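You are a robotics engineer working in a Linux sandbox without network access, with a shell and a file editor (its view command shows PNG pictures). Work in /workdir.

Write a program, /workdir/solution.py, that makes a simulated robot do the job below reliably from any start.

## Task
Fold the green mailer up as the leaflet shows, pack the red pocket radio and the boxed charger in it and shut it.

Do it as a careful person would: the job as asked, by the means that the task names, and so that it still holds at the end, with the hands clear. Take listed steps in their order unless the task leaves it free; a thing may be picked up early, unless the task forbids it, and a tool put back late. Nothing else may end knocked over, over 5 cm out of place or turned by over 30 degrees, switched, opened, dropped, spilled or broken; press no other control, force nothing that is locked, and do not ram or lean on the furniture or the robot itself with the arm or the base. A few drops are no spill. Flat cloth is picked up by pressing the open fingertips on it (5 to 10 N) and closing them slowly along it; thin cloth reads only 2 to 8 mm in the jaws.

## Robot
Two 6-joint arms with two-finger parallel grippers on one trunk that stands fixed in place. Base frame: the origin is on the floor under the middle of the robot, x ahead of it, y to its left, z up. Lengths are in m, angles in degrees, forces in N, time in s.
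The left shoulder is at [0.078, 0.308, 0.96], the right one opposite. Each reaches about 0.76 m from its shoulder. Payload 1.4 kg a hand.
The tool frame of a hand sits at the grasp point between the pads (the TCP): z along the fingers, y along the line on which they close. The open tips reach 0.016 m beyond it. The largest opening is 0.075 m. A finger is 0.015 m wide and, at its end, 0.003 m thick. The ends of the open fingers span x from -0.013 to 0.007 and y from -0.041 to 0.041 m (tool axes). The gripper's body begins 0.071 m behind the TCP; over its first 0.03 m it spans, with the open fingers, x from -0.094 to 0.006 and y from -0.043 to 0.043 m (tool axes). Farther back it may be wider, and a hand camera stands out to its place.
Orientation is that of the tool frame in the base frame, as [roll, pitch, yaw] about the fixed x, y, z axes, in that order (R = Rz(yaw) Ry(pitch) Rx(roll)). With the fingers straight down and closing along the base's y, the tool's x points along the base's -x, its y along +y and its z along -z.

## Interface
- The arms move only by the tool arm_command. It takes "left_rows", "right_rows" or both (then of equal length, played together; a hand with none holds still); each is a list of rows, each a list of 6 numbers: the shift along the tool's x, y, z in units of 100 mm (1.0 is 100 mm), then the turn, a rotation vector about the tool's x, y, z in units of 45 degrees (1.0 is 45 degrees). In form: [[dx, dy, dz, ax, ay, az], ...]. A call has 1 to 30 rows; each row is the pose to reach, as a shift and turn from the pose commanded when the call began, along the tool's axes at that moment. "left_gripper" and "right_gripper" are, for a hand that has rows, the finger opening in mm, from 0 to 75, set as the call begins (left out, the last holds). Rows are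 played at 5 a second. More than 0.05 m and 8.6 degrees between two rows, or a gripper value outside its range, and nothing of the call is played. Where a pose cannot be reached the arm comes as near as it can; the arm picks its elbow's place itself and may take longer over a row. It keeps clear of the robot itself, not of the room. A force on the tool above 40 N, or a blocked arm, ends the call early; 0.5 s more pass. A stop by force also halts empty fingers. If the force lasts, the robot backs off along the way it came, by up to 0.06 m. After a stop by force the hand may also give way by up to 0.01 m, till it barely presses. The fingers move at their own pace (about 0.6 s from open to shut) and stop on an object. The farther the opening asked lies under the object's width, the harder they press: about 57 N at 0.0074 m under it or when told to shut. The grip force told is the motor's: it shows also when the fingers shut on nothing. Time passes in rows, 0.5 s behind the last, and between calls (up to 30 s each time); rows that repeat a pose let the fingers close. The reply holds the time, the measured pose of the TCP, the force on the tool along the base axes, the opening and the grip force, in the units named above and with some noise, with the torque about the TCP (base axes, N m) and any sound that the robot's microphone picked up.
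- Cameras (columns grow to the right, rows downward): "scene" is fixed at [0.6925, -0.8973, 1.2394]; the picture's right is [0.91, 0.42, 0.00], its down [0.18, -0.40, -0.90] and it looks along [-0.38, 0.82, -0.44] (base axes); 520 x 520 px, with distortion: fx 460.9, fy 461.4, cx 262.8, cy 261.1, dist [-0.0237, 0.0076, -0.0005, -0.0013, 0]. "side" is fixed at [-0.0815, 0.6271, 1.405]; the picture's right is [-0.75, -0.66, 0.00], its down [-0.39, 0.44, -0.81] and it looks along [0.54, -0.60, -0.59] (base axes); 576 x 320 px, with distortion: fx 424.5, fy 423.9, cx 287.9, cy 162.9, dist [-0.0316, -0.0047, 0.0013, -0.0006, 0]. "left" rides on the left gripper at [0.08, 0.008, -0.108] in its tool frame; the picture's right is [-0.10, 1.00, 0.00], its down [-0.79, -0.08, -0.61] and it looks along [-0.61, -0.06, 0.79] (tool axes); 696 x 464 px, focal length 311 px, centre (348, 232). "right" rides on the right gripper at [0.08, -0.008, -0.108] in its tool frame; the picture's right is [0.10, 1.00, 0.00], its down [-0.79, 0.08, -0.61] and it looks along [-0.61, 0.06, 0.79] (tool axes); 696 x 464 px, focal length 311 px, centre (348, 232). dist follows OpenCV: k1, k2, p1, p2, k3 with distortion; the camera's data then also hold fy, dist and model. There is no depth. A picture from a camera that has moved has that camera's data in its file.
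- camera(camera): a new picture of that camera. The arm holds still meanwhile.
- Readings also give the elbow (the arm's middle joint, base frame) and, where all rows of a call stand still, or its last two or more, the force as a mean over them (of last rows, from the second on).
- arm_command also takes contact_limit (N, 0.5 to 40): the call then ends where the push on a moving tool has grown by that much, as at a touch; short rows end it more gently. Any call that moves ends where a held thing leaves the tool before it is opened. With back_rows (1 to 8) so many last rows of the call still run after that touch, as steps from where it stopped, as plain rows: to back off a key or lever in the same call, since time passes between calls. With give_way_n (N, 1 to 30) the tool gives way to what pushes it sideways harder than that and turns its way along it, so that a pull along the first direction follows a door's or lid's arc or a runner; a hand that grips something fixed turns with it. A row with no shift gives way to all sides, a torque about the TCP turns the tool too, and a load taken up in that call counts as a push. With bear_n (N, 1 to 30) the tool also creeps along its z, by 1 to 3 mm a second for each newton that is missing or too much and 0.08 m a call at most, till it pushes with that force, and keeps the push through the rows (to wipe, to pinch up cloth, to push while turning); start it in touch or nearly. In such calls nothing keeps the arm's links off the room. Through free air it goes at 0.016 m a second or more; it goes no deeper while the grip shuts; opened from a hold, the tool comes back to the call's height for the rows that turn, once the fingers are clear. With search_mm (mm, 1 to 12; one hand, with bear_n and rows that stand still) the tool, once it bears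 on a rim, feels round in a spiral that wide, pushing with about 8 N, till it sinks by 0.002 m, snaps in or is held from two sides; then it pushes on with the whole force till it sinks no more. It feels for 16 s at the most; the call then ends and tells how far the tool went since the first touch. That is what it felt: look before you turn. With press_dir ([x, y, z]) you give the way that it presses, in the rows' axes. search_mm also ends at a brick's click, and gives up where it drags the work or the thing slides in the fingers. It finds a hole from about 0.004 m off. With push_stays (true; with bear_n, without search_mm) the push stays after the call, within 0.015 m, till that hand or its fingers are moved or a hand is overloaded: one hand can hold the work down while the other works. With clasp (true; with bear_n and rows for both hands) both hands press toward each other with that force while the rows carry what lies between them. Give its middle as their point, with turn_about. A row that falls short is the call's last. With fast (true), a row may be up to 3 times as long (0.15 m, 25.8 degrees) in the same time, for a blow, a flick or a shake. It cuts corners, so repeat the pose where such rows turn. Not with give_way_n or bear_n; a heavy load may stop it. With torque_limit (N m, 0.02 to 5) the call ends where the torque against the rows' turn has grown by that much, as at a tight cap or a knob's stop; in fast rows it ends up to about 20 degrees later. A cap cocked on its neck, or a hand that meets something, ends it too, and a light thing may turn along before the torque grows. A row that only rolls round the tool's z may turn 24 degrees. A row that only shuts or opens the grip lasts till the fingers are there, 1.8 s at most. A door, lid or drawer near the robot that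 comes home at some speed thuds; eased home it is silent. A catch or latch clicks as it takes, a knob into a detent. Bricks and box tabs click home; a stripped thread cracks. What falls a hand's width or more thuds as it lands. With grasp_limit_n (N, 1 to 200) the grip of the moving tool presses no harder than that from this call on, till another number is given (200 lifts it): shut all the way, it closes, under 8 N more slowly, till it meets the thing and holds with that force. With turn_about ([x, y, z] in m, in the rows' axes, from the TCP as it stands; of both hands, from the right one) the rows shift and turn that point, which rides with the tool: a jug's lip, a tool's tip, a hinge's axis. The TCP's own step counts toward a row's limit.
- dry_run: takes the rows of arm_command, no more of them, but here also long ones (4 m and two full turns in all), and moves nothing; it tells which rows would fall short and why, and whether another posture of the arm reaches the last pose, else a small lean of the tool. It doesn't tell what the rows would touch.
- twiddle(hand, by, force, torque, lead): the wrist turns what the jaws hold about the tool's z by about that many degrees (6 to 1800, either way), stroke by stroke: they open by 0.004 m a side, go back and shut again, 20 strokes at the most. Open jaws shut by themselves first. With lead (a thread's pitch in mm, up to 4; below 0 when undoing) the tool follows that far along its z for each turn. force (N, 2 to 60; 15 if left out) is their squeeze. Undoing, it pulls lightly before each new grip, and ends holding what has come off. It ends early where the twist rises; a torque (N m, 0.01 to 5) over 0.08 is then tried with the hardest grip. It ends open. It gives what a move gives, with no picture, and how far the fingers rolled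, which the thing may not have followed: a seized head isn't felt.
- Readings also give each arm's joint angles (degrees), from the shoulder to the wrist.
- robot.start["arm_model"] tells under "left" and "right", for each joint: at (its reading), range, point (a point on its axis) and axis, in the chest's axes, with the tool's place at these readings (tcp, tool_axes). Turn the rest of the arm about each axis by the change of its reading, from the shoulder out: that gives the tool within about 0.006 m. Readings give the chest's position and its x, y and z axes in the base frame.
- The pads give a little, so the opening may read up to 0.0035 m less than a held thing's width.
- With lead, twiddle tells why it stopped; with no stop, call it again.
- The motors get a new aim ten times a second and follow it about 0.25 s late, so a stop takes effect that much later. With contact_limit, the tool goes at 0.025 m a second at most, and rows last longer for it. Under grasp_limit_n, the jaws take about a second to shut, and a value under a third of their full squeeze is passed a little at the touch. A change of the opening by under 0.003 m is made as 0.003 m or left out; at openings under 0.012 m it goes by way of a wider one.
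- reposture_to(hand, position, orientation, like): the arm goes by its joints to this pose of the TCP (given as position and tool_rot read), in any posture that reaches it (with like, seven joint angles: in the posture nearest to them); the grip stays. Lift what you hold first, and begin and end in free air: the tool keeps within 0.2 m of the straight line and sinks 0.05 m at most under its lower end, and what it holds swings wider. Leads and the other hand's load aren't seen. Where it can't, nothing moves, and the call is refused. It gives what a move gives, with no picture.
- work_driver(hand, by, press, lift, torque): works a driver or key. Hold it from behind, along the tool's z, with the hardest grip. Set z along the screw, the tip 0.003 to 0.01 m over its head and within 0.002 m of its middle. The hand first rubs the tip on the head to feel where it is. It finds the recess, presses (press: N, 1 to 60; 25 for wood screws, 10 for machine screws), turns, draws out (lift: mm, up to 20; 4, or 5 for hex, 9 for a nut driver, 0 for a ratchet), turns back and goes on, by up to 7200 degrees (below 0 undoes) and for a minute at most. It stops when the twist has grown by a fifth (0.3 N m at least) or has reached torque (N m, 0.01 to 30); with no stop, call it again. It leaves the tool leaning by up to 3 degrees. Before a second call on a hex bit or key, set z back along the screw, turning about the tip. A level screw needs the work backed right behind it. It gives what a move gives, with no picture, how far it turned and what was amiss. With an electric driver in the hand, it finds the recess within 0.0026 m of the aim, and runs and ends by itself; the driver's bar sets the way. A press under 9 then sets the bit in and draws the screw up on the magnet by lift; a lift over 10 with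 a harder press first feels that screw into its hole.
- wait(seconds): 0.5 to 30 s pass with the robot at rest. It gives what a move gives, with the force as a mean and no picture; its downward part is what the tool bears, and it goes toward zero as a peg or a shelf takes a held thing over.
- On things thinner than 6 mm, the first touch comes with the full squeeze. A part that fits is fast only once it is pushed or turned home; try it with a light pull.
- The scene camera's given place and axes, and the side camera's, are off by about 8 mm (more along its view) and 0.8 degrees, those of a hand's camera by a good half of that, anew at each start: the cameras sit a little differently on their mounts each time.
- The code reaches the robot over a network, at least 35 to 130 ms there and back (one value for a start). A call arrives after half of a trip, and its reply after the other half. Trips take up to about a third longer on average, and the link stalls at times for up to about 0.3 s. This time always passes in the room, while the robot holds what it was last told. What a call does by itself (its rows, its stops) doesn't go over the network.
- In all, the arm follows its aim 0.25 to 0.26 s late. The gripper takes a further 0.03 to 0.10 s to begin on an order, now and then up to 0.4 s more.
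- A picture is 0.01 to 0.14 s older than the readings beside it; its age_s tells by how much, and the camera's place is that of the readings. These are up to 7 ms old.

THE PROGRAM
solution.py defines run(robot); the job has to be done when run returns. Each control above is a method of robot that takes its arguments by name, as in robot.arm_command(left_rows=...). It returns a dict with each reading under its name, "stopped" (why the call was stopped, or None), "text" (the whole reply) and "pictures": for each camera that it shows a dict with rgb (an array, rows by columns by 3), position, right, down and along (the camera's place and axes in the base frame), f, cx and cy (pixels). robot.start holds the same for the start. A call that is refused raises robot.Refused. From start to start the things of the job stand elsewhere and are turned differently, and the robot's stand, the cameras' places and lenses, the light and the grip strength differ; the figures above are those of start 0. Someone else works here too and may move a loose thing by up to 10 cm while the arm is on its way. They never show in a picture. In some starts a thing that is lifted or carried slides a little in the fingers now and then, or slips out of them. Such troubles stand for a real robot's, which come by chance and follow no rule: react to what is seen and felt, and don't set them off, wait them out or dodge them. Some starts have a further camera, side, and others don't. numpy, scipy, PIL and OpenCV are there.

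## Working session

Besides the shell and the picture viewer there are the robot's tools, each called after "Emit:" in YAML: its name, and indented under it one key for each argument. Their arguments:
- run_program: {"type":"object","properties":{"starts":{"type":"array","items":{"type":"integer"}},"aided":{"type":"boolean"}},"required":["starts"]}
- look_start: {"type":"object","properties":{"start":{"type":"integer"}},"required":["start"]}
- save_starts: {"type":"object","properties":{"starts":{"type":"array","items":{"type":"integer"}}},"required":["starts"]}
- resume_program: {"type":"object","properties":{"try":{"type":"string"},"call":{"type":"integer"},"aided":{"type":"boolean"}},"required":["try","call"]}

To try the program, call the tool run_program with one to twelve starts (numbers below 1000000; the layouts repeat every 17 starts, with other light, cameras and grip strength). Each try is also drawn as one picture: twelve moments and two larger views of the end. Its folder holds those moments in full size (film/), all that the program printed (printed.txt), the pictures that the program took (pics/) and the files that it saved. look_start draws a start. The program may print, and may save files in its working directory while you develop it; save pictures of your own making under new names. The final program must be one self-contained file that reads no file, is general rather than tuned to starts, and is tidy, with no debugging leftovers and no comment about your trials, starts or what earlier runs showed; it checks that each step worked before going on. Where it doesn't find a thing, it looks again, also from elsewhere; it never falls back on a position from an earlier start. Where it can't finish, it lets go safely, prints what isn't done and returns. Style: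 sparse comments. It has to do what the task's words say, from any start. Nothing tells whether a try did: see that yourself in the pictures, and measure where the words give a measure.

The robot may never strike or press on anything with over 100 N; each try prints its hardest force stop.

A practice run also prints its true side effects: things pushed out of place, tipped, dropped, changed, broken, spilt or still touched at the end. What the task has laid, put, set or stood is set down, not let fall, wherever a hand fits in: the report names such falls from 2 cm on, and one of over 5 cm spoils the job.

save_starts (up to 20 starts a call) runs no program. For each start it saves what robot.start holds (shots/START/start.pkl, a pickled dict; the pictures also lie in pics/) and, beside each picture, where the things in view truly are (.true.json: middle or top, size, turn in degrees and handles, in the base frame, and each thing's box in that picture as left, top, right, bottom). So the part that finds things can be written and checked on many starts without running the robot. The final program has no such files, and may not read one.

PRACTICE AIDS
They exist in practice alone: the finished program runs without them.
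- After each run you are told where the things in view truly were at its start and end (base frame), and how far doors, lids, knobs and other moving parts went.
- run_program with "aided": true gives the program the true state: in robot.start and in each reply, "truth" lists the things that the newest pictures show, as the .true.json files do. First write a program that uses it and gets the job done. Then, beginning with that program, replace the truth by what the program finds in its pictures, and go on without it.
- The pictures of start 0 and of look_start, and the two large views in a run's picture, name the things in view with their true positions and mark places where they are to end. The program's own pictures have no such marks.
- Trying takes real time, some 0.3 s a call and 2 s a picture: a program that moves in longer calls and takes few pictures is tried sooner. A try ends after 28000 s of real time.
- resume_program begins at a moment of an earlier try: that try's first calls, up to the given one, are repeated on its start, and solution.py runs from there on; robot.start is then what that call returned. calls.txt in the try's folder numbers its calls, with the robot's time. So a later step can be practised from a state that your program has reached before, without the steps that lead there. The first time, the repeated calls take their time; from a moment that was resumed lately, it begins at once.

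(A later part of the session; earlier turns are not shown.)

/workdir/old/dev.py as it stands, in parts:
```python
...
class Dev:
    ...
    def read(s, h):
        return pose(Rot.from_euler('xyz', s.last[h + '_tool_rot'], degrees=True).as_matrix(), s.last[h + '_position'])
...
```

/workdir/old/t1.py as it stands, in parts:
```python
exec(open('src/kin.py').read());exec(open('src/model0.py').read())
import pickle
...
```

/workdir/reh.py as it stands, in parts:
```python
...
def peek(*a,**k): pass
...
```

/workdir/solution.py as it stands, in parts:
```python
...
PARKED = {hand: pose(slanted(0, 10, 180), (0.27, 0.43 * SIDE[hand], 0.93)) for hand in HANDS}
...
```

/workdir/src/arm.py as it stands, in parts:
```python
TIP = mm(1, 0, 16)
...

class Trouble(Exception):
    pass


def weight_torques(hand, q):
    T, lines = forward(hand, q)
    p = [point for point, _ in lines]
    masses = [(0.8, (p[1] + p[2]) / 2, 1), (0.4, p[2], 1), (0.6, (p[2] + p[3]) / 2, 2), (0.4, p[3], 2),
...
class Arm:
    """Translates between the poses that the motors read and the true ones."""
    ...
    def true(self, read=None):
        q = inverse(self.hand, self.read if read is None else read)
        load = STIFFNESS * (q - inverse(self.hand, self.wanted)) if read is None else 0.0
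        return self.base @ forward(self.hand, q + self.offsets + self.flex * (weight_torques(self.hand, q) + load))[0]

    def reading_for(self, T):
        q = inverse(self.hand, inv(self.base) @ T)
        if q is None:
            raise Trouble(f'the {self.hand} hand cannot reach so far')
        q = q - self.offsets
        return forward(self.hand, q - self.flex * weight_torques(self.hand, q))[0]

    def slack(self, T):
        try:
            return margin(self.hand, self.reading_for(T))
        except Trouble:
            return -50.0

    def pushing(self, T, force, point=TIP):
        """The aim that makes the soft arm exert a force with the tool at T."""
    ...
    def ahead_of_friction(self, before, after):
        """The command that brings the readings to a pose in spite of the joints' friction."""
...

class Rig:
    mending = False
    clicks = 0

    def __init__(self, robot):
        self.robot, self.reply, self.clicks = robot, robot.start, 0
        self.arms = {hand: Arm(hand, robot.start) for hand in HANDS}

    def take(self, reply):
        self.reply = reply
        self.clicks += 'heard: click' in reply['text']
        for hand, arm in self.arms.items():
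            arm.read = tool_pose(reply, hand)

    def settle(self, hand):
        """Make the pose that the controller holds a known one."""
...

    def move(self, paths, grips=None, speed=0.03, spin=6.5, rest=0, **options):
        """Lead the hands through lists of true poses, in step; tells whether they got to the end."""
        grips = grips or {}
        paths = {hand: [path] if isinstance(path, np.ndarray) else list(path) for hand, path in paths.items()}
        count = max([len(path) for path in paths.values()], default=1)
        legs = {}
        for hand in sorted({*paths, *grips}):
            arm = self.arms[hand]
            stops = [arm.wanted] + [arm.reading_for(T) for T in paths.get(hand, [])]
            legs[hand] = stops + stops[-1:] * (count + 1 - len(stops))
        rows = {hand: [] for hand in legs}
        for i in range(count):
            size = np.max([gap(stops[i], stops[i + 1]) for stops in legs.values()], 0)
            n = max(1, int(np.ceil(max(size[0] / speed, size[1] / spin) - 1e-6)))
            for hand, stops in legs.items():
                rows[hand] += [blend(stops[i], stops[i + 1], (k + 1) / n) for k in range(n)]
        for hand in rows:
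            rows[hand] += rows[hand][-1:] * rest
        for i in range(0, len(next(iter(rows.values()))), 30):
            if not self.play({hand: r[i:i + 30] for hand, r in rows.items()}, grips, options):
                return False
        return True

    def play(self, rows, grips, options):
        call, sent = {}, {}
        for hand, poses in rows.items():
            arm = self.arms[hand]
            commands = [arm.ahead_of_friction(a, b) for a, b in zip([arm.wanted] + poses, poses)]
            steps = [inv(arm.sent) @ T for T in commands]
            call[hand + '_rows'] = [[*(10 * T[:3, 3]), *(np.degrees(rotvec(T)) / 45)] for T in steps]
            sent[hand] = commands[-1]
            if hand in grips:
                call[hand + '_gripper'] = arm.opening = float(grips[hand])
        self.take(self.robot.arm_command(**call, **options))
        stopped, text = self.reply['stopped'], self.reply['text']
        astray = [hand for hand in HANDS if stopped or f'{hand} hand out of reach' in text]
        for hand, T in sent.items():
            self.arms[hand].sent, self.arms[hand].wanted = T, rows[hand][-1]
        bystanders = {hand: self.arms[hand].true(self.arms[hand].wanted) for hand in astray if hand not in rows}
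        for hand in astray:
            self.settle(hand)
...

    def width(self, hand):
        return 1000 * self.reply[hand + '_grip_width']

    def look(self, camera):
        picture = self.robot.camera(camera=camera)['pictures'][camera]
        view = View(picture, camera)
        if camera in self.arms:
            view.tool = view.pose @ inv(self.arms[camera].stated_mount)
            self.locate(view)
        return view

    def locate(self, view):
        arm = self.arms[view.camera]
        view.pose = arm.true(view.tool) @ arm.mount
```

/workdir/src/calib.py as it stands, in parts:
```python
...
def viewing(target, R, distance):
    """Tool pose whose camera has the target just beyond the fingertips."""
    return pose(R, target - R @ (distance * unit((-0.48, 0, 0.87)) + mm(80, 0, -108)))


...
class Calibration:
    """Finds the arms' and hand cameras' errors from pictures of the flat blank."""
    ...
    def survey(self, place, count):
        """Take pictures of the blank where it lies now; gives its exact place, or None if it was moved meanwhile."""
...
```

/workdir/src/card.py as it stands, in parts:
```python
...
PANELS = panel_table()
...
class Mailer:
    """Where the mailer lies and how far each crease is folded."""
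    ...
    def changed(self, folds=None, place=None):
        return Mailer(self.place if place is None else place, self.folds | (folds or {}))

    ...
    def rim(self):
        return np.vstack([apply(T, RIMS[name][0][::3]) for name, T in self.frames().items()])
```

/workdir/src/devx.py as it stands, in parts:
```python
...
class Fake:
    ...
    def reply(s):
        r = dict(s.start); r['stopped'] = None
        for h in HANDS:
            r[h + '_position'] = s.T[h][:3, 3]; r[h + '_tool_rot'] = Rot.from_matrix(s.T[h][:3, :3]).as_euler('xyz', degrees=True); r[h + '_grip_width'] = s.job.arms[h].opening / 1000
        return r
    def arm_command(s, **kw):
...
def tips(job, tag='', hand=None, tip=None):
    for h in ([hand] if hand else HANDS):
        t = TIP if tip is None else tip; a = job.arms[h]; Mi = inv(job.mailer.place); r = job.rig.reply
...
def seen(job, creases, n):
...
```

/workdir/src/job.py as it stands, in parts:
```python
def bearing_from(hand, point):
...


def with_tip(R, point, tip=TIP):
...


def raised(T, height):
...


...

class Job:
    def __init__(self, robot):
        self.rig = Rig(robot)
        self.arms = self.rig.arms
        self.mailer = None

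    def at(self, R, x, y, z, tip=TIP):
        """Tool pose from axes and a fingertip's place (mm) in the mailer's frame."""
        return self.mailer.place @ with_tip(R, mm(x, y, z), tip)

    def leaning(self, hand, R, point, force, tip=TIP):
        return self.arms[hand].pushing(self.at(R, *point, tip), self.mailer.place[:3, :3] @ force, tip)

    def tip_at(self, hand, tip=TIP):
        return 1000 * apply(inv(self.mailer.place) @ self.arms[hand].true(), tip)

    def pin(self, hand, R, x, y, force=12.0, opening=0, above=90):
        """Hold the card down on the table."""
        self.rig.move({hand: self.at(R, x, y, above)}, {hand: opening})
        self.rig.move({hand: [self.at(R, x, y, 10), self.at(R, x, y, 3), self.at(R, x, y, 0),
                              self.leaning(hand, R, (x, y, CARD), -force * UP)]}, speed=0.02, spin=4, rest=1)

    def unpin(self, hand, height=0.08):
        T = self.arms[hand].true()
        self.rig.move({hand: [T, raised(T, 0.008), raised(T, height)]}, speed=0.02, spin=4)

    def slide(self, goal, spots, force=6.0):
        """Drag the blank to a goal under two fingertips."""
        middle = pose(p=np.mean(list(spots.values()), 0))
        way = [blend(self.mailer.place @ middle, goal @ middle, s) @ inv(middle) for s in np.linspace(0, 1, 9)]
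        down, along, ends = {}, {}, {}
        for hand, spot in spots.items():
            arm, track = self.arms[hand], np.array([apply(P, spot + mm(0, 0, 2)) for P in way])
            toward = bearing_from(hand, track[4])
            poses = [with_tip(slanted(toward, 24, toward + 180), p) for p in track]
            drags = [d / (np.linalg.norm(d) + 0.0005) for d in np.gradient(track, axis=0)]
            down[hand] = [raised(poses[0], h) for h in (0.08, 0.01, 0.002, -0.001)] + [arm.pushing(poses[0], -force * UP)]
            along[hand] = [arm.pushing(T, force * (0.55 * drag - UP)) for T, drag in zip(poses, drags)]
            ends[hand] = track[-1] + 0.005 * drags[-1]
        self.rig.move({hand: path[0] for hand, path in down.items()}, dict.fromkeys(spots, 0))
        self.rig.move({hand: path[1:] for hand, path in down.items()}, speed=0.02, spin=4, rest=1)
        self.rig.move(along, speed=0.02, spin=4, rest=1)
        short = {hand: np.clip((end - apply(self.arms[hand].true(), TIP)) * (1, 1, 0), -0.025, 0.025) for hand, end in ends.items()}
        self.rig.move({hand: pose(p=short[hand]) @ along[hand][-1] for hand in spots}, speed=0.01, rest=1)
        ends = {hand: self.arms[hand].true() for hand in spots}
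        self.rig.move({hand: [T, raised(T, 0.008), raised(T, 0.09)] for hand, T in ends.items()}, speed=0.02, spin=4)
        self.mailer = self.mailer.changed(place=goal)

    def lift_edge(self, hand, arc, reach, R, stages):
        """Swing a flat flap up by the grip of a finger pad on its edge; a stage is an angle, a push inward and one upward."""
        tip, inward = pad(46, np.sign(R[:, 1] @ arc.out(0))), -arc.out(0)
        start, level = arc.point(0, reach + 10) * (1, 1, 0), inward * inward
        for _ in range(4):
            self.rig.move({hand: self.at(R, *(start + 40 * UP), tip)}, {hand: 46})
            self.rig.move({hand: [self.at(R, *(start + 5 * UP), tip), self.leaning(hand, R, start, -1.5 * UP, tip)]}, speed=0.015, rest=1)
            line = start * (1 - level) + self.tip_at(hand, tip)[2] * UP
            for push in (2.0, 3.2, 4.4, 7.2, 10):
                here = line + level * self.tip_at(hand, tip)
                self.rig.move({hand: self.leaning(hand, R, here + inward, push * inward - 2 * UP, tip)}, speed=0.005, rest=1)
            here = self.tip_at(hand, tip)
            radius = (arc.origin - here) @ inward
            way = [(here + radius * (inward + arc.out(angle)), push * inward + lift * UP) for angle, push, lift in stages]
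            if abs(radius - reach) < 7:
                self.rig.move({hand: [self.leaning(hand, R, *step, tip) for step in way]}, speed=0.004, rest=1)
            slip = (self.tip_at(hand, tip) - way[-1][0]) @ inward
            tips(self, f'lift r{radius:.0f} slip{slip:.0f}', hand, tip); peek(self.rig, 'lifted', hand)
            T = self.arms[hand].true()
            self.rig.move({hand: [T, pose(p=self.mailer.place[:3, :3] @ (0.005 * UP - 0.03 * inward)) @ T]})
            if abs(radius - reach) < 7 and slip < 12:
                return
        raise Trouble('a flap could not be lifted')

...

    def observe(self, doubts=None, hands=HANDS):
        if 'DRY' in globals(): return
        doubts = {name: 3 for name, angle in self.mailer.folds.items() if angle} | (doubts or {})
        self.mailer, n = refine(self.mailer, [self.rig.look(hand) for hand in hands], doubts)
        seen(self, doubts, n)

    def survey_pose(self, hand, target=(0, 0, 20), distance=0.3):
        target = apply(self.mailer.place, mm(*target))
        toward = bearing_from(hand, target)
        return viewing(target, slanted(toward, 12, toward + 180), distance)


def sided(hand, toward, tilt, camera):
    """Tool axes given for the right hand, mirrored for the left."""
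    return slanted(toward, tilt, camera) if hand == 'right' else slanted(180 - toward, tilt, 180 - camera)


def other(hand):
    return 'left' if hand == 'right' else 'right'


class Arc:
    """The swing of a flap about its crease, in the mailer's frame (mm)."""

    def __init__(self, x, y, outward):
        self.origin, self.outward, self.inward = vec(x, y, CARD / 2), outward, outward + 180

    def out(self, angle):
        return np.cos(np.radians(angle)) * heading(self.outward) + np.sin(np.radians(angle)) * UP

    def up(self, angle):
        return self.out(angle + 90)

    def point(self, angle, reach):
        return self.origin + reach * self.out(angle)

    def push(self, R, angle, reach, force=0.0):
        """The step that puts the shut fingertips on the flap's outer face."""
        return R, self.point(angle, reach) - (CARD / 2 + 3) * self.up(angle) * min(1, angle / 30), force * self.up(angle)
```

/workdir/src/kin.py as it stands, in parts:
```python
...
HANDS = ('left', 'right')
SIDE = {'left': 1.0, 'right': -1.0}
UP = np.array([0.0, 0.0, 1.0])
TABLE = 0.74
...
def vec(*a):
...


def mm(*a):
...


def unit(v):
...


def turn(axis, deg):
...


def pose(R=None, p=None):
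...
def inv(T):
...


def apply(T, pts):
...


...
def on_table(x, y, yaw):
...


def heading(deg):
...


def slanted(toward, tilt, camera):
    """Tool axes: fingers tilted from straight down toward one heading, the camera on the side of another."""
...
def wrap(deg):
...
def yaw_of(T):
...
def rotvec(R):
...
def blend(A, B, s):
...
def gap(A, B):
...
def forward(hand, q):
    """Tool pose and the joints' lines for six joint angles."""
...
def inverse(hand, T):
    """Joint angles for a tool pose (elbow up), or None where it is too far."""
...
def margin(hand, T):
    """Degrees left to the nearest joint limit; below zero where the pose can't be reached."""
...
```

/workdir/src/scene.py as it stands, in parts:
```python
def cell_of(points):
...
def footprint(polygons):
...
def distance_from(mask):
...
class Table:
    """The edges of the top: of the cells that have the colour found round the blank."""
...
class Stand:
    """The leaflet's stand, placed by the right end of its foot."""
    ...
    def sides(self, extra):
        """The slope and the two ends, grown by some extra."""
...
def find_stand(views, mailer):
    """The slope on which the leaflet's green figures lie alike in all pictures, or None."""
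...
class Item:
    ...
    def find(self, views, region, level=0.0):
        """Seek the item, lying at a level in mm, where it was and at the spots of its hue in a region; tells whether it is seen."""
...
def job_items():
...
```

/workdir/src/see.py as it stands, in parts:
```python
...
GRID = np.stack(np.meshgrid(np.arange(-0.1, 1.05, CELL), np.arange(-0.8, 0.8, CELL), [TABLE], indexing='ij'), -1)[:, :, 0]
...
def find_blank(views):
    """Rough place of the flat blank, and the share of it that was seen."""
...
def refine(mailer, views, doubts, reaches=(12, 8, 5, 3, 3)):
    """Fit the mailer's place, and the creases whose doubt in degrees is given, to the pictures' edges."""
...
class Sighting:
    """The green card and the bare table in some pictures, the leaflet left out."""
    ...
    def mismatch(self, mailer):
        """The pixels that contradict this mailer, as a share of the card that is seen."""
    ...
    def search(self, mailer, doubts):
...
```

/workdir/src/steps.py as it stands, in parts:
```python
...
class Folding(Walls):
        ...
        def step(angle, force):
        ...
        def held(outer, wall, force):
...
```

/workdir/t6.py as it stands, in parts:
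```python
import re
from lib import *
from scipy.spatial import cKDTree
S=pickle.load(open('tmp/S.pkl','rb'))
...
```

```bash
cd /workdir; python3 - <<'E'
s=open('src/arm.py').read()
s=s.replace('''class Trouble(Exception):
    pass
''','''class Trouble(Exception):
    """The job can't go on."""


class Mishap(Trouble):
    """A step went wrong and may be tried again."""
''')
a=s.index('class Rig:'); b=s.index('    def take')
s=s[:a]+'''class Rig:
    def __init__(self, robot):
        self.robot, self.reply = robot, robot.start
        self.clicks, self.lost_at, self.mending = 0, None, False
        self.arms = {hand: Arm(hand, robot.start) for hand in HANDS}

'''+s[b:]
a=s.index('    def move(self'); b=s.index('    def width')
s=s[:a]+'''    def move(self, paths, grips=None, speed=0.03, spin=6.5, rest=0, **options):
        """Lead the hands through lists of true poses, in step."""
        grips = grips or {}
        paths = {hand: [path] if isinstance(path, np.ndarray) else list(path) for hand, path in paths.items()}
        count = max([len(path) for path in paths.values()], default=1)
        legs = {}
        for hand in sorted({*paths, *grips}):
            arm = self.arms[hand]
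            stops = [arm.wanted] + [arm.reading_for(T) for T in paths.get(hand, [])]
            legs[hand] = stops + stops[-1:] * (count + 1 - len(stops))
        rows = {hand: [] for hand in legs}
        for i in range(count):
            size = np.max([gap(stops[i], stops[i + 1]) for stops in legs.values()], 0)
            n = max(1, int(np.ceil(max(size[0] / speed, size[1] / spin) - 1e-6)))
            for hand, stops in legs.items():
                rows[hand] += [blend(stops[i], stops[i + 1], (k + 1) / n) for k in range(n)]
        for hand in rows:
            rows[hand] += rows[hand][-1:] * rest
        for i in range(0, len(next(iter(rows.values()))), 30):
            stopped = self.play({hand: r[i:i + 30] for hand, r in rows.items()}, grips, options)
            if stopped and 'left the tool' not in stopped:
                raise Mishap(stopped)
            if stopped:
                self.lost_at = {hand: arm.true() for hand, arm in self.arms.items()}
                row = re.search(r'row (\\d+)', stopped)
                done = i + (int(row[1]) - 1 if row else 29)
                left = {hand: [self.arms[hand].true(T) for T in r[done:] or r[-1:]] for hand, r in rows.items()}
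                return self.move(left, grips, speed + 0.001, spin + 0.1, **options)

    def play(self, rows, grips, options):
        """Send one call; gives the reason if it was stopped."""
        call, sent = {}, {}
        for hand, poses in rows.items():
            arm = self.arms[hand]
            commands = [arm.ahead_of_friction(a, b) for a, b in zip([arm.wanted] + poses, poses)]
            steps = [inv(arm.sent) @ T for T in commands]
            call[hand + '_rows'] = [[*(10 * T[:3, 3]), *(np.degrees(rotvec(T)) / 45)] for T in steps]
            sent[hand] = commands[-1]
            if hand in grips:
                call[hand + '_gripper'] = arm.opening = float(grips[hand])
        self.take(self.robot.arm_command(**call, **options))
        stopped, text = self.reply['stopped'], self.reply['text']
        astray = [hand for hand in HANDS if stopped or f'{hand} hand out of reach' in text]
        for hand, T in sent.items():
            self.arms[hand].sent, self.arms[hand].wanted = T, rows[hand][-1]
        bystanders = {hand: self.arms[hand].aim() for hand in astray if hand not in rows}
        for hand in astray:
            self.settle(hand)
        if bystanders and not self.mending:
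            try:
                self.mending = True
                self.move(bystanders, speed=0.02, spin=4)
            finally:
                self.mending = False
        return stopped

'''+s[b:]
s=s.replace('''    def reading_for(self, T):''','''    def aim(self):
        return self.true(self.wanted)

    def reading_for(self, T):''')
open('src/arm.py','w').write(s)
s=open('src/kin.py').read(); open('src/kin.py','w').write('import re\n\n'+s)

s=open('src/job.py').read()
a=s.index('class Job:'); b=s.index('    def at(self')
s=s[:a]+'''class Job:
    def __init__(self, robot):
        self.rig = Rig(robot)
        self.arms = self.rig.arms
        self.mailer = self.table = self.held = None
        self.stand = Stand(3, 3, 0)
        self.items = job_items()

    def room(self, hand, poses):
        """The least clearance at these poses: from the joints' ends, the robot's beam, the stand and upright card."""
        card = self.mailer.rim()
        card, least = card[card[:, 2] > TABLE + 0.025], 1.0
        for T in poses:
            pts = apply(T, HULL_POINTS)
            beam = np.maximum(pts[:, 0] - 0.13, np.abs(pts[:, 2] - 0.885) - 0.035)
            inside = (apply(inv(T), card) @ HULL_PLANES[:, :3].T + HULL_PLANES[:, 3]).max(1)
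            least = min(least, 0.005 * self.arms[hand].slack(T), beam.min(), self.stand.clearance(pts).min(), inside.min(initial=1))
            if least < 0:
                break
        return least

    def way(self, hand, A, B):
        """Poses on the straight line from A to B that turn as the joints would."""
        arm = self.arms[hand]
        q0, q1 = (inverse(hand, arm.reading_for(T)) for T in (A, B))
        return [pose(arm.true(forward(hand, q0 + s * (q1 - q0))[0])[:3, :3], A[:3, 3] + s * (B[:3, 3] - A[:3, 3]))
                for s in np.linspace(0, 1, 7)[1:-1]] + [B]

    def route(self, hand, T):
        here = self.arms[hand].aim()
        routes = [self.way(hand, here, T), self.way(hand, here, PARKED[hand]) + self.way(hand, PARKED[hand], T)]
        return max(routes, key=lambda poses: min(0.005, self.room(hand, poses[:-1])))

    def travel(self, goals, opening=None):
        grips = None if opening is None else dict.fromkeys(goals, opening)
        self.rig.move({hand: self.route(hand, T) for hand, T in goals.items()}, grips, speed=0.04, spin=7.5, rest=2)

'''+s[b:]
a=s.index('    def slide('); b=s.index('    def lift_edge')
s=s[:a]+'''    def drag(self, tracks, force=6.0):
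        """Press each hand's shut fingertips on something and draw it along a track of poses."""
        down, along, ends = {}, {}, {}
        for hand, poses in tracks.items():
            arm, track = self.arms[hand], np.array([apply(T, TIP) for T in poses])
            ways = [d / (np.linalg.norm(d) + 0.0005) for d in np.gradient(track, axis=0)]
            down[hand] = [raised(poses[0], h) for h in (0.01, 0.002, -0.001)] + [arm.pushing(poses[0], -force * UP)]
            along[hand] = [arm.pushing(T, force * (0.55 * way - UP)) for T, way in zip(poses, ways)]
            ends[hand] = track[-1] + 0.005 * ways[-1]
        self.travel({hand: raised(poses[0], 0.08) for hand, poses in tracks.items()}, 0)
        self.rig.move(down, speed=0.02, spin=4, rest=1)
        self.rig.move(along, speed=0.02, spin=4, rest=1)
        short = {hand: np.clip((end - apply(self.arms[hand].true(), TIP)) * (1, 1, 0), -0.025, 0.025) for hand, end in ends.items()}
        self.rig.move({hand: pose(p=short[hand]) @ along[hand][-1] for hand in tracks}, speed=0.01, rest=1)
        ends = {hand: self.arms[hand].true() for hand in tracks}
        self.rig.move({hand: [T, raised(T, 0.008), raised(T, 0.09)] for hand, T in ends.items()}, speed=0.02, spin=4)

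    def withdraw(self):
        """Let go of the card and back both hands out along their fingers."""
        self.rig.move({}, {hand: min(75, self.rig.width(hand) + 20) for hand in HANDS}, rest=3, grasp_limit_n=200)
        for hand, arm in self.arms.items():
            T = arm.true()
            back = raised(T @ pose(p=mm(0, 0, -35)), 0.003)
            way = [T, back, raised(back, max(0.0, TABLE + 0.13 - back[2, 3]))]
            self.rig.move({hand: [W for W in way if arm.slack(W) > 0] or [T]}, speed=0.015, spin=4)

'''+s[b:]
s=s.replace("            tips(self, f'lift r{radius:.0f} slip{slip:.0f}', hand, tip); peek(self.rig, 'lifted', hand)\n","            log(self, f'lift r{radius:.0f} slip{slip:.0f}')  #D\n")
s=s.replace("raise Trouble('a flap could not be lifted')","raise Mishap('a flap could not be lifted')")
a=s.index('    def observe('); b=s.index('def sided(')
s=s[:a]+'''    def observe(self, doubts=None, hands=HANDS):
        """Update the mailer's place and creases from the hands' cameras; tells whether they fit the pictures."""
        if 'DRY' in globals(): return True  #D
        doubts = {name: 3 for name, angle in self.mailer.folds.items() if angle} | (doubts or {})
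        views = [self.rig.look(hand) for hand in hands]
        sighting = Sighting(views, self.mailer, self.stand)
        mailer = refine(sighting.search(self.mailer, doubts), views, doubts)
        fits = sighting.mismatch(mailer) < 0.15
        seen(self, mailer, doubts, sighting, views)  #D
        if fits:
            self.mailer = mailer
        return fits

    def survey_pose(self, hand, target, distance=0.3):
        toward = bearing_from(hand, target)
        poses = [viewing(target - back * heading(toward), slanted(toward, 12, toward + 180), distance) for back in np.arange(0, 0.3, 0.03)]
        return max(poses, key=lambda T: min(4, self.arms[hand].slack(T)))

    def overlook(self, doubts=None, middle=(0, -20, 30)):
        """Look at the mailer from both sides."""
        for aside, distance in ((0.08, 0.3), (0.14, 0.36)):
            target = apply(self.mailer.place, mm(*middle))
            self.travel({hand: self.survey_pose(hand, target + (0, SIDE[hand] * aside, 0), distance) for hand in HANDS}, 75)
            if self.observe(doubts):
                return
            doubts = dict.fromkeys(list(PANELS)[1:], 25)
        raise Trouble('the mailer is not seen in the shape that it should have')

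    def repeat(self, step, check, what, tries=3):
        """Do a step till a check finds it done."""
        for _ in range(tries):
            try:
                step()
            except Mishap as mishap:
                print('mishap:', mishap)
                self.withdraw()
            if check():
                return
            log(self, 'AGAIN ' + what)  #D
        raise Trouble(what)


'''+s[b:]
open('src/job.py','w').write(s)
E
cat > src/setting.py <<'E'


PIVOT = pose(p=mm(0, 35, 0))
SPOTS = [(s * x, y) for s in (1, -1) for x, y in ((190, 0), (125, 0), (112, 78), (112, -76), (50, -85), (50, 25), (100, 160), (45, 235))]
OVERVIEW = (((0.22, 0.42, 0.95), 3, 0), ((0.27, 0.54, 0.99), 14, -35), ((0.33, 0.36, 1.02), 20, 0), ((0.30, 0.2, 0.99), 14, 45))


class Setting(Job):
    """Finds the things and brings the blank to where both hands can work on it."""

    def overview(self):
        views = []
        for (x, y, z), tilt, toward in OVERVIEW:
            self.rig.move({hand: pose(slanted(s * toward, tilt, 180 + s * toward), (x, s * y, z)) for hand, s in SIDE.items()},
                          dict.fromkeys(HANDS, 75), speed=0.04, rest=2)
            views += [self.rig.look(hand) for hand in HANDS]
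        self.rig.move(PARKED, speed=0.04)
        return views

    def look_around(self):
        for hand in HANDS:
            self.rig.settle(hand)
        self.rig.move(PARKED)
        self.calibration = Calibration(self.rig)
        for _ in range(3):
            views = self.overview()
            place = self.calibration.survey(find_blank(views + [self.rig.look('scene')])[0], 5)
            if place is not None:
                break
        else:
            raise Trouble('the blank does not lie still')
        for view in views:
            self.rig.locate(view)
        views += self.calibration.views
        self.mailer = Mailer(place)
        self.table = Table(views, self.mailer)
        self.stand = find_stand(views, self.mailer) or self.stand
        self.choose_places()
        report(self, views)  #D
        for item in self.items:
            if not item.find(views, self.top()):
                self.seek(item)
            report_item(self, item)  #D

    def top(self):
        return (self.table.margin(GRID) > 0.02) & (self.stand.clearance(GRID) > 0.01)

    def choose_places(self):
        """Where the front and back walls are folded, where the rest is, and where the blank has room to turn."""
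        foot = apply(self.stand.place, vec((0, 0, 0), (0, 0.1, 0)))[:, 0].mean()
        x = max(np.clip(foot - 0.11, 0.335, 0.38), min(self.table.near + 0.075, 0.39))
        ys = np.arange(-0.02, -0.2, -0.01)
        y = max(ys[:6], key=lambda y: min(0.03, self.stand.clearance(Mailer(on_table(x, y, 180)).rim()).min()))
        self.first, self.second = on_table(x, y, 180), on_table(max(x, 0.35), -0.03, -90)
        self.turning = max((vec(x, w, TABLE) for w in ys[ys <= y]), key=lambda p: min(0.26, self.stand.clearance(p)))

    def stroke(self, place):
        """The places that the blank passes in its next slide, or None where it has arrived."""
        shift, angle = gap(place, self.first)
        if shift < 0.012 and angle < 4:
            return None
        here, goal = place @ PIVOT, self.first @ PIVOT
        share = wrap(yaw_of(goal) - yaw_of(here)) / max(1, np.ceil(angle / 45))
        aims = [(goal[:3, 3], share)] * bool(angle <= 45) + [(self.turning, share * part) for part in (1, 0.5, 0)]
        ways = []
        for point, rotation in aims:
            shift = (point - here[:3, 3]) * min(1, 0.14 / (np.linalg.norm(point - here[:3, 3]) + 1e-9))
            ways.append([on_table(*(here[:3, 3] + s * shift)[:2], yaw_of(here) + s * rotation) @ inv(PIVOT) for s in np.linspace(0, 1, 9)])
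        clearance = lambda P: self.stand.clearance(self.mailer.changed(place=P).rim()).min()
        enough = min(0.022, clearance(place) - 0.002)
        return max(ways, key=lambda way: min(enough, *map(clearance, way)))

    def finger_track(self, hand, points, holds=((24, 180), (38, 180))):
        """Poses that lead shut fingertips along some points, in the first hold with room enough, or None."""
        toward = bearing_from(hand, points[len(points) // 2])
        for tilt, camera in holds:
            poses = [with_tip(slanted(toward, tilt, toward + camera), p) for p in points]
            if self.room(hand, [*poses[::4], raised(poses[0], 0.08), raised(poses[-1], 0.09)]) > 0.022:
                return poses
        return None

    def tracks(self, way):
        """For both hands, tracks on two far-apart spots of the blank, or None."""
        options = {hand: [] for hand in HANDS}
        for spot in SPOTS:
            points = np.array([apply(P, mm(*spot, 2)) for P in way])
            for hand in HANDS:
                poses = self.table.margin(points).min() > 0.025 and self.finger_track(hand, points)
                if poses:
                    options[hand].append((points, poses))
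        best, tracks = 0.15, None
        for (a, left), (b, right) in product(options['left'], options['right']):
            apart = (a - b)[:, 1].min()
            if (score := min(apart, 0.6 - apart) + 0.1 * min(0, left[4][2, 2] * right[4][2, 2] - 0.8)) > best:
                best, tracks = score, {'left': left, 'right': right}
        return tracks

    def place_blank(self):
        for _ in range(14):
            way = self.stroke(self.mailer.place)
            if way is None:
                return
            tracks = self.tracks(way) or self.tracks(way := way[:5])
            if tracks is None:
                raise Trouble('the blank lies out of reach')
            self.drag(tracks)
            self.mailer = self.mailer.changed(place=way[-1])
            self.overlook(middle=(0, 35, 0))
        raise Trouble('the blank does not slide where it should')

    def set_up(self):
        for _ in range(3):
            self.place_blank()
            self.travel(PARKED, 75)
            place = self.calibration.survey(self.mailer.place, 3)
            if place is not None:
                self.mailer = Mailer(place)
                report(self)  #D
                return
            self.overlook(middle=(0, 35, 0))
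        raise Trouble('the blank does not lie still')

    def turning_way(self):
        """The places that the mailer passes from the first working place to the second."""
        stops = [self.first, on_table(*self.turning[:2], 195), on_table(*self.turning[:2], 255), self.second]
        return [blend(A, B, s) for A, B, n in zip(stops, stops[1:], (2, 4, 2)) for s in np.arange(1, n + 1) / n]


def gripping(place, item, flip, tilt):
    """The tool pose that takes an item across its width, the fingertips tilted along its length."""
    camera = yaw_of(place) + flip
    return with_tip(slanted(camera + 180, tilt, camera), place[:3, 3] + mm(0, 0, item.size[2] - GRIP_DEPTH))


def backed(T, distance):
    return T @ pose(p=(0, 0, -distance))


GRIP_DEPTH = 11
PLAIN_TILTS, ALL_TILTS = (0, 10), (0, 10, -10, 20, -20, 28, -28, 35, -35)


class Handling(Setting):
    """Picks the items up and sets them down."""

    def grasp(self, item, place, tilts):
        """The hand, pose and tilt for taking an item at a place, or None."""
        for tilt in tilts:
            options = [(hand, gripping(place, item, flip, tilt)) for hand in HANDS for flip in (0, 180) if SIDE[hand] * place[1, 3] > -0.1]
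            rooms = [self.room(hand, [T, backed(T, 0.09), raised(T, 0.04)]) for hand, T in options]
            if max(rooms) > 0.02:
                return *options[int(np.argmax(rooms))], tilt
        return None

    def views_of(self, point, count):
        """Pictures of a point from directions far apart."""
        hand = 'left' if point[1] > self.second[1, 3] else 'right'
        toward, views = bearing_from(hand, point), []
        for swing, tilt, distance in ((-50, 12, 0.28), (50, 12, 0.28), (0, 22, 0.32), (0, 5, 0.3), (-25, 20, 0.36), (25, 20, 0.36), (0, 30, 0.42)):
            T = viewing(point, slanted(toward + swing, tilt, toward + swing + 180), distance)
            if len(views) < count and self.room(hand, [T]) > 0.02:
                self.travel({hand: T}, 75)
                views.append(self.rig.look(hand))
        return views

    def seek(self, item):
        """Find an item anew: round its last place, then all over the table."""
        views = [] if item.place is None else self.views_of(item.place[:3, 3], 3)
        if views and item.find(views, self.top()):
            return
        for y, x in product((0.2, 0.42, -0.2, -0.42, 0.0), (0.13, 0.32)):
            self.travel(PARKED)
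            views += self.views_of(vec(self.table.near + x, y, TABLE), 2)
            if views and item.find(views, self.top()):
                return
        raise Trouble(f'the {item.name} is not to be seen')

    def tow(self, item):
        """Draw an item that no grasp reaches toward the nearer arm."""
        hand = 'left' if item.place[1, 3] > self.second[1, 3] else 'right'
        home = vec(max(0.36, self.table.near + 0.08), SIDE[hand] * 0.36, TABLE)
        way = unit(home - item.place[:3, 3])
        reach = 1 / np.max(np.abs(way @ item.place[:3, :2]) / (item.size[:2] / 2000 - 0.014))
        start = item.place[:3, 3] + reach * way + mm(0, 0, item.size[2])
        poses = self.finger_track(hand, [start + s * way for s in np.linspace(0, 0.08, 9)], product((24, 38, 52), (90, -90)))
        if poses is None:
            raise Trouble(f'the {item.name} lies out of reach')
        self.drag({hand: poses}, 4.0)
        item.place = pose(p=0.08 * way) @ item.place
        self.seek(item)

    def holds(self, hand, item):
        return abs(self.rig.width(hand) - item.size[1]) < 6

    def pick_up(self, item):
        """Take an item and lift it a little; gives the hand and its tilt."""
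        for _ in range(8):
            grasp = self.grasp(item, item.place, ALL_TILTS)
            if grasp is None:
                self.tow(item)
                continue
            (hand, T, tilt), expected = grasp, item.place
            self.travel({other(hand): PARKED[other(hand)], hand: backed(T, 0.09)}, 75)
            if not item.find([self.rig.look(hand)], self.top()) or gap(expected, item.place)[0] > 0.012:
                self.seek(item)
                self.travel({hand: backed(T, 0.09)})
            report_item(self, item)  #D
            shift, angle = gap(expected, item.place)
            if shift > 0.012 or angle > 8:
                continue
            T = item.place @ inv(expected) @ T
            self.rig.move({hand: backed(T, 0.03)}, speed=0.02, rest=1)
            lag = pose(p=T[:3, 3] - backed(self.arms[hand].true(), -0.03)[:3, 3])
            self.rig.move({hand: lag @ T}, speed=0.008, rest=2)
            if self.arms[hand].true()[2, 3] < T[2, 3] + 0.005:
                self.rig.move({}, {hand: 0}, rest=7, grasp_limit_n=12)
                self.held = hand, item, inv(self.arms[hand].true()) @ item.place
                if self.holds(hand, item):
                    self.rig.move({hand: raised(T, 0.035)}, speed=0.012, rest=1)
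                if self.holds(hand, item):
                    return hand, tilt
            log(self, f'MISSED {item.name} w{self.rig.width(hand):.1f} dz{1000 * (self.arms[hand].true()[2, 3] - T[2, 3]):.1f}')  #D
            self.let_go(hand)
            self.seek(item)
        raise Trouble(f'the {item.name} could not be picked up')

    def let_go(self, hand):
        self.held = None
        self.rig.move({}, {hand: 75}, rest=3, grasp_limit_n=200)
        self.rig.move({hand: backed(self.arms[hand].aim(), 0.08)}, speed=0.02)

    def has_dropped(self):
        """Whether the held item is gone from the fingers; if so, its place is a guess."""
        hand, item, grip = self.held
        if self.holds(hand, item):
            return False
        place = (self.rig.lost_at or {hand: self.arms[hand].true()})[hand] @ grip
        item.place, self.held = on_table(*place[:2, 3], yaw_of(place)), None
        log(self, f'DROPPED {item.name}')  #D
        return True

    def park(self, item, free):
        """Move an item to the nearest free place at which it can be taken with an upright hand."""
        self.rig.lost_at = None
        hand, _ = self.pick_up(item)
        here, grip = self.arms[hand].aim(), self.held[2]
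        others = [thing.place[:3, 3] for thing in self.items if thing is not item]
        points = GRID[::3, ::3][self.table.margin(GRID[::3, ::3]) > 0.06]
        points = points[(np.linalg.norm(points - (0.06, SIDE[hand] * 0.3, TABLE), axis=1) < 0.45) & (np.linalg.norm(points - others[0], axis=1) > 0.17)]
        points = points[np.argsort(np.linalg.norm(points - item.place[:3, 3], axis=1))]
        for point, swing in product(points, (0, 180, 35, 215, -35, 145, 90, -90)):
            place = on_table(*point[:2], bearing_from(hand, point) + swing)
            T = place @ inv(grip)
            if (free(item, place) > 0.035 and self.table.margin(item.corners(place)).min() > 0.025 and self.room(hand, [T, backed(T, 0.08)]) > 0.025
                    and self.grasp(item, place, (0,)) and self.room(hand, way := self.way(hand, here, raised(T, 0.035))) > 0.015):
                break
        else:
            self.set_down()
            raise Trouble(f'there is no room to put the {item.name} aside')
        self.rig.move({hand: way}, speed=0.025, rest=1)
        if self.has_dropped():
            self.rig.move({hand: backed(way[-1], 0.06)}, {hand: 75}, grasp_limit_n=200)
            self.seek(item)
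        else:
            self.set_down()

    def set_down(self):
        """Lower the held item onto the table right below it."""
        hand, item, grip = self.held
        place = self.arms[hand].true() @ grip
        self.rig.move({hand: raised(self.arms[hand].aim(), TABLE - 0.001 - place[2, 3])}, speed=0.008, rest=2)
        place = self.arms[hand].true() @ grip
        item.place = on_table(*place[:2, 3], yaw_of(place))
        self.let_go(hand)

    def working_area(self):
        """The cells that the blank, and the hands at their lowest, will pass over."""
        places = [self.mailer.place]
        while len(places) < 100 and (way := self.stroke(places[-1])):
            places += way[2::2]
        polygons = [pts for P in places for pts in Mailer(P).corners()]
        polygons += [pts for P in self.turning_way() for pts in Mailer(P, {'front': 70, 'back': 70}).corners()]
        for P, x, y in ((self.first, (-110, 40), (-255, 380)), (self.second, (-330, 330), (-120, 130))):
            polygons.append(apply(P, [mm(x[i], y[j], 0) for i, j in ((0, 0), (1, 0), (1, 1), (0, 1))]))
        return footprint(polygons)

    def clear_table(self):
        distance = distance_from(self.working_area())

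        def free(item, place):
            corners = item.corners(place)
            return distance[cell_of((corners[:, None] + corners) / 2)].min()

        for item in self.items:
            for _ in range(4):
                if free(item, item.place) > 0.018:
                    break
                self.park(item, free)
            else:
                raise Trouble(f'the {item.name} could not be put out of the way')
        self.travel(PARKED, 75)
        self.overlook(middle=(0, 35, 0))
E
sed -i 's/^import re$/import re\nfrom itertools import product/' src/kin.py
```

```text
(no output)
```

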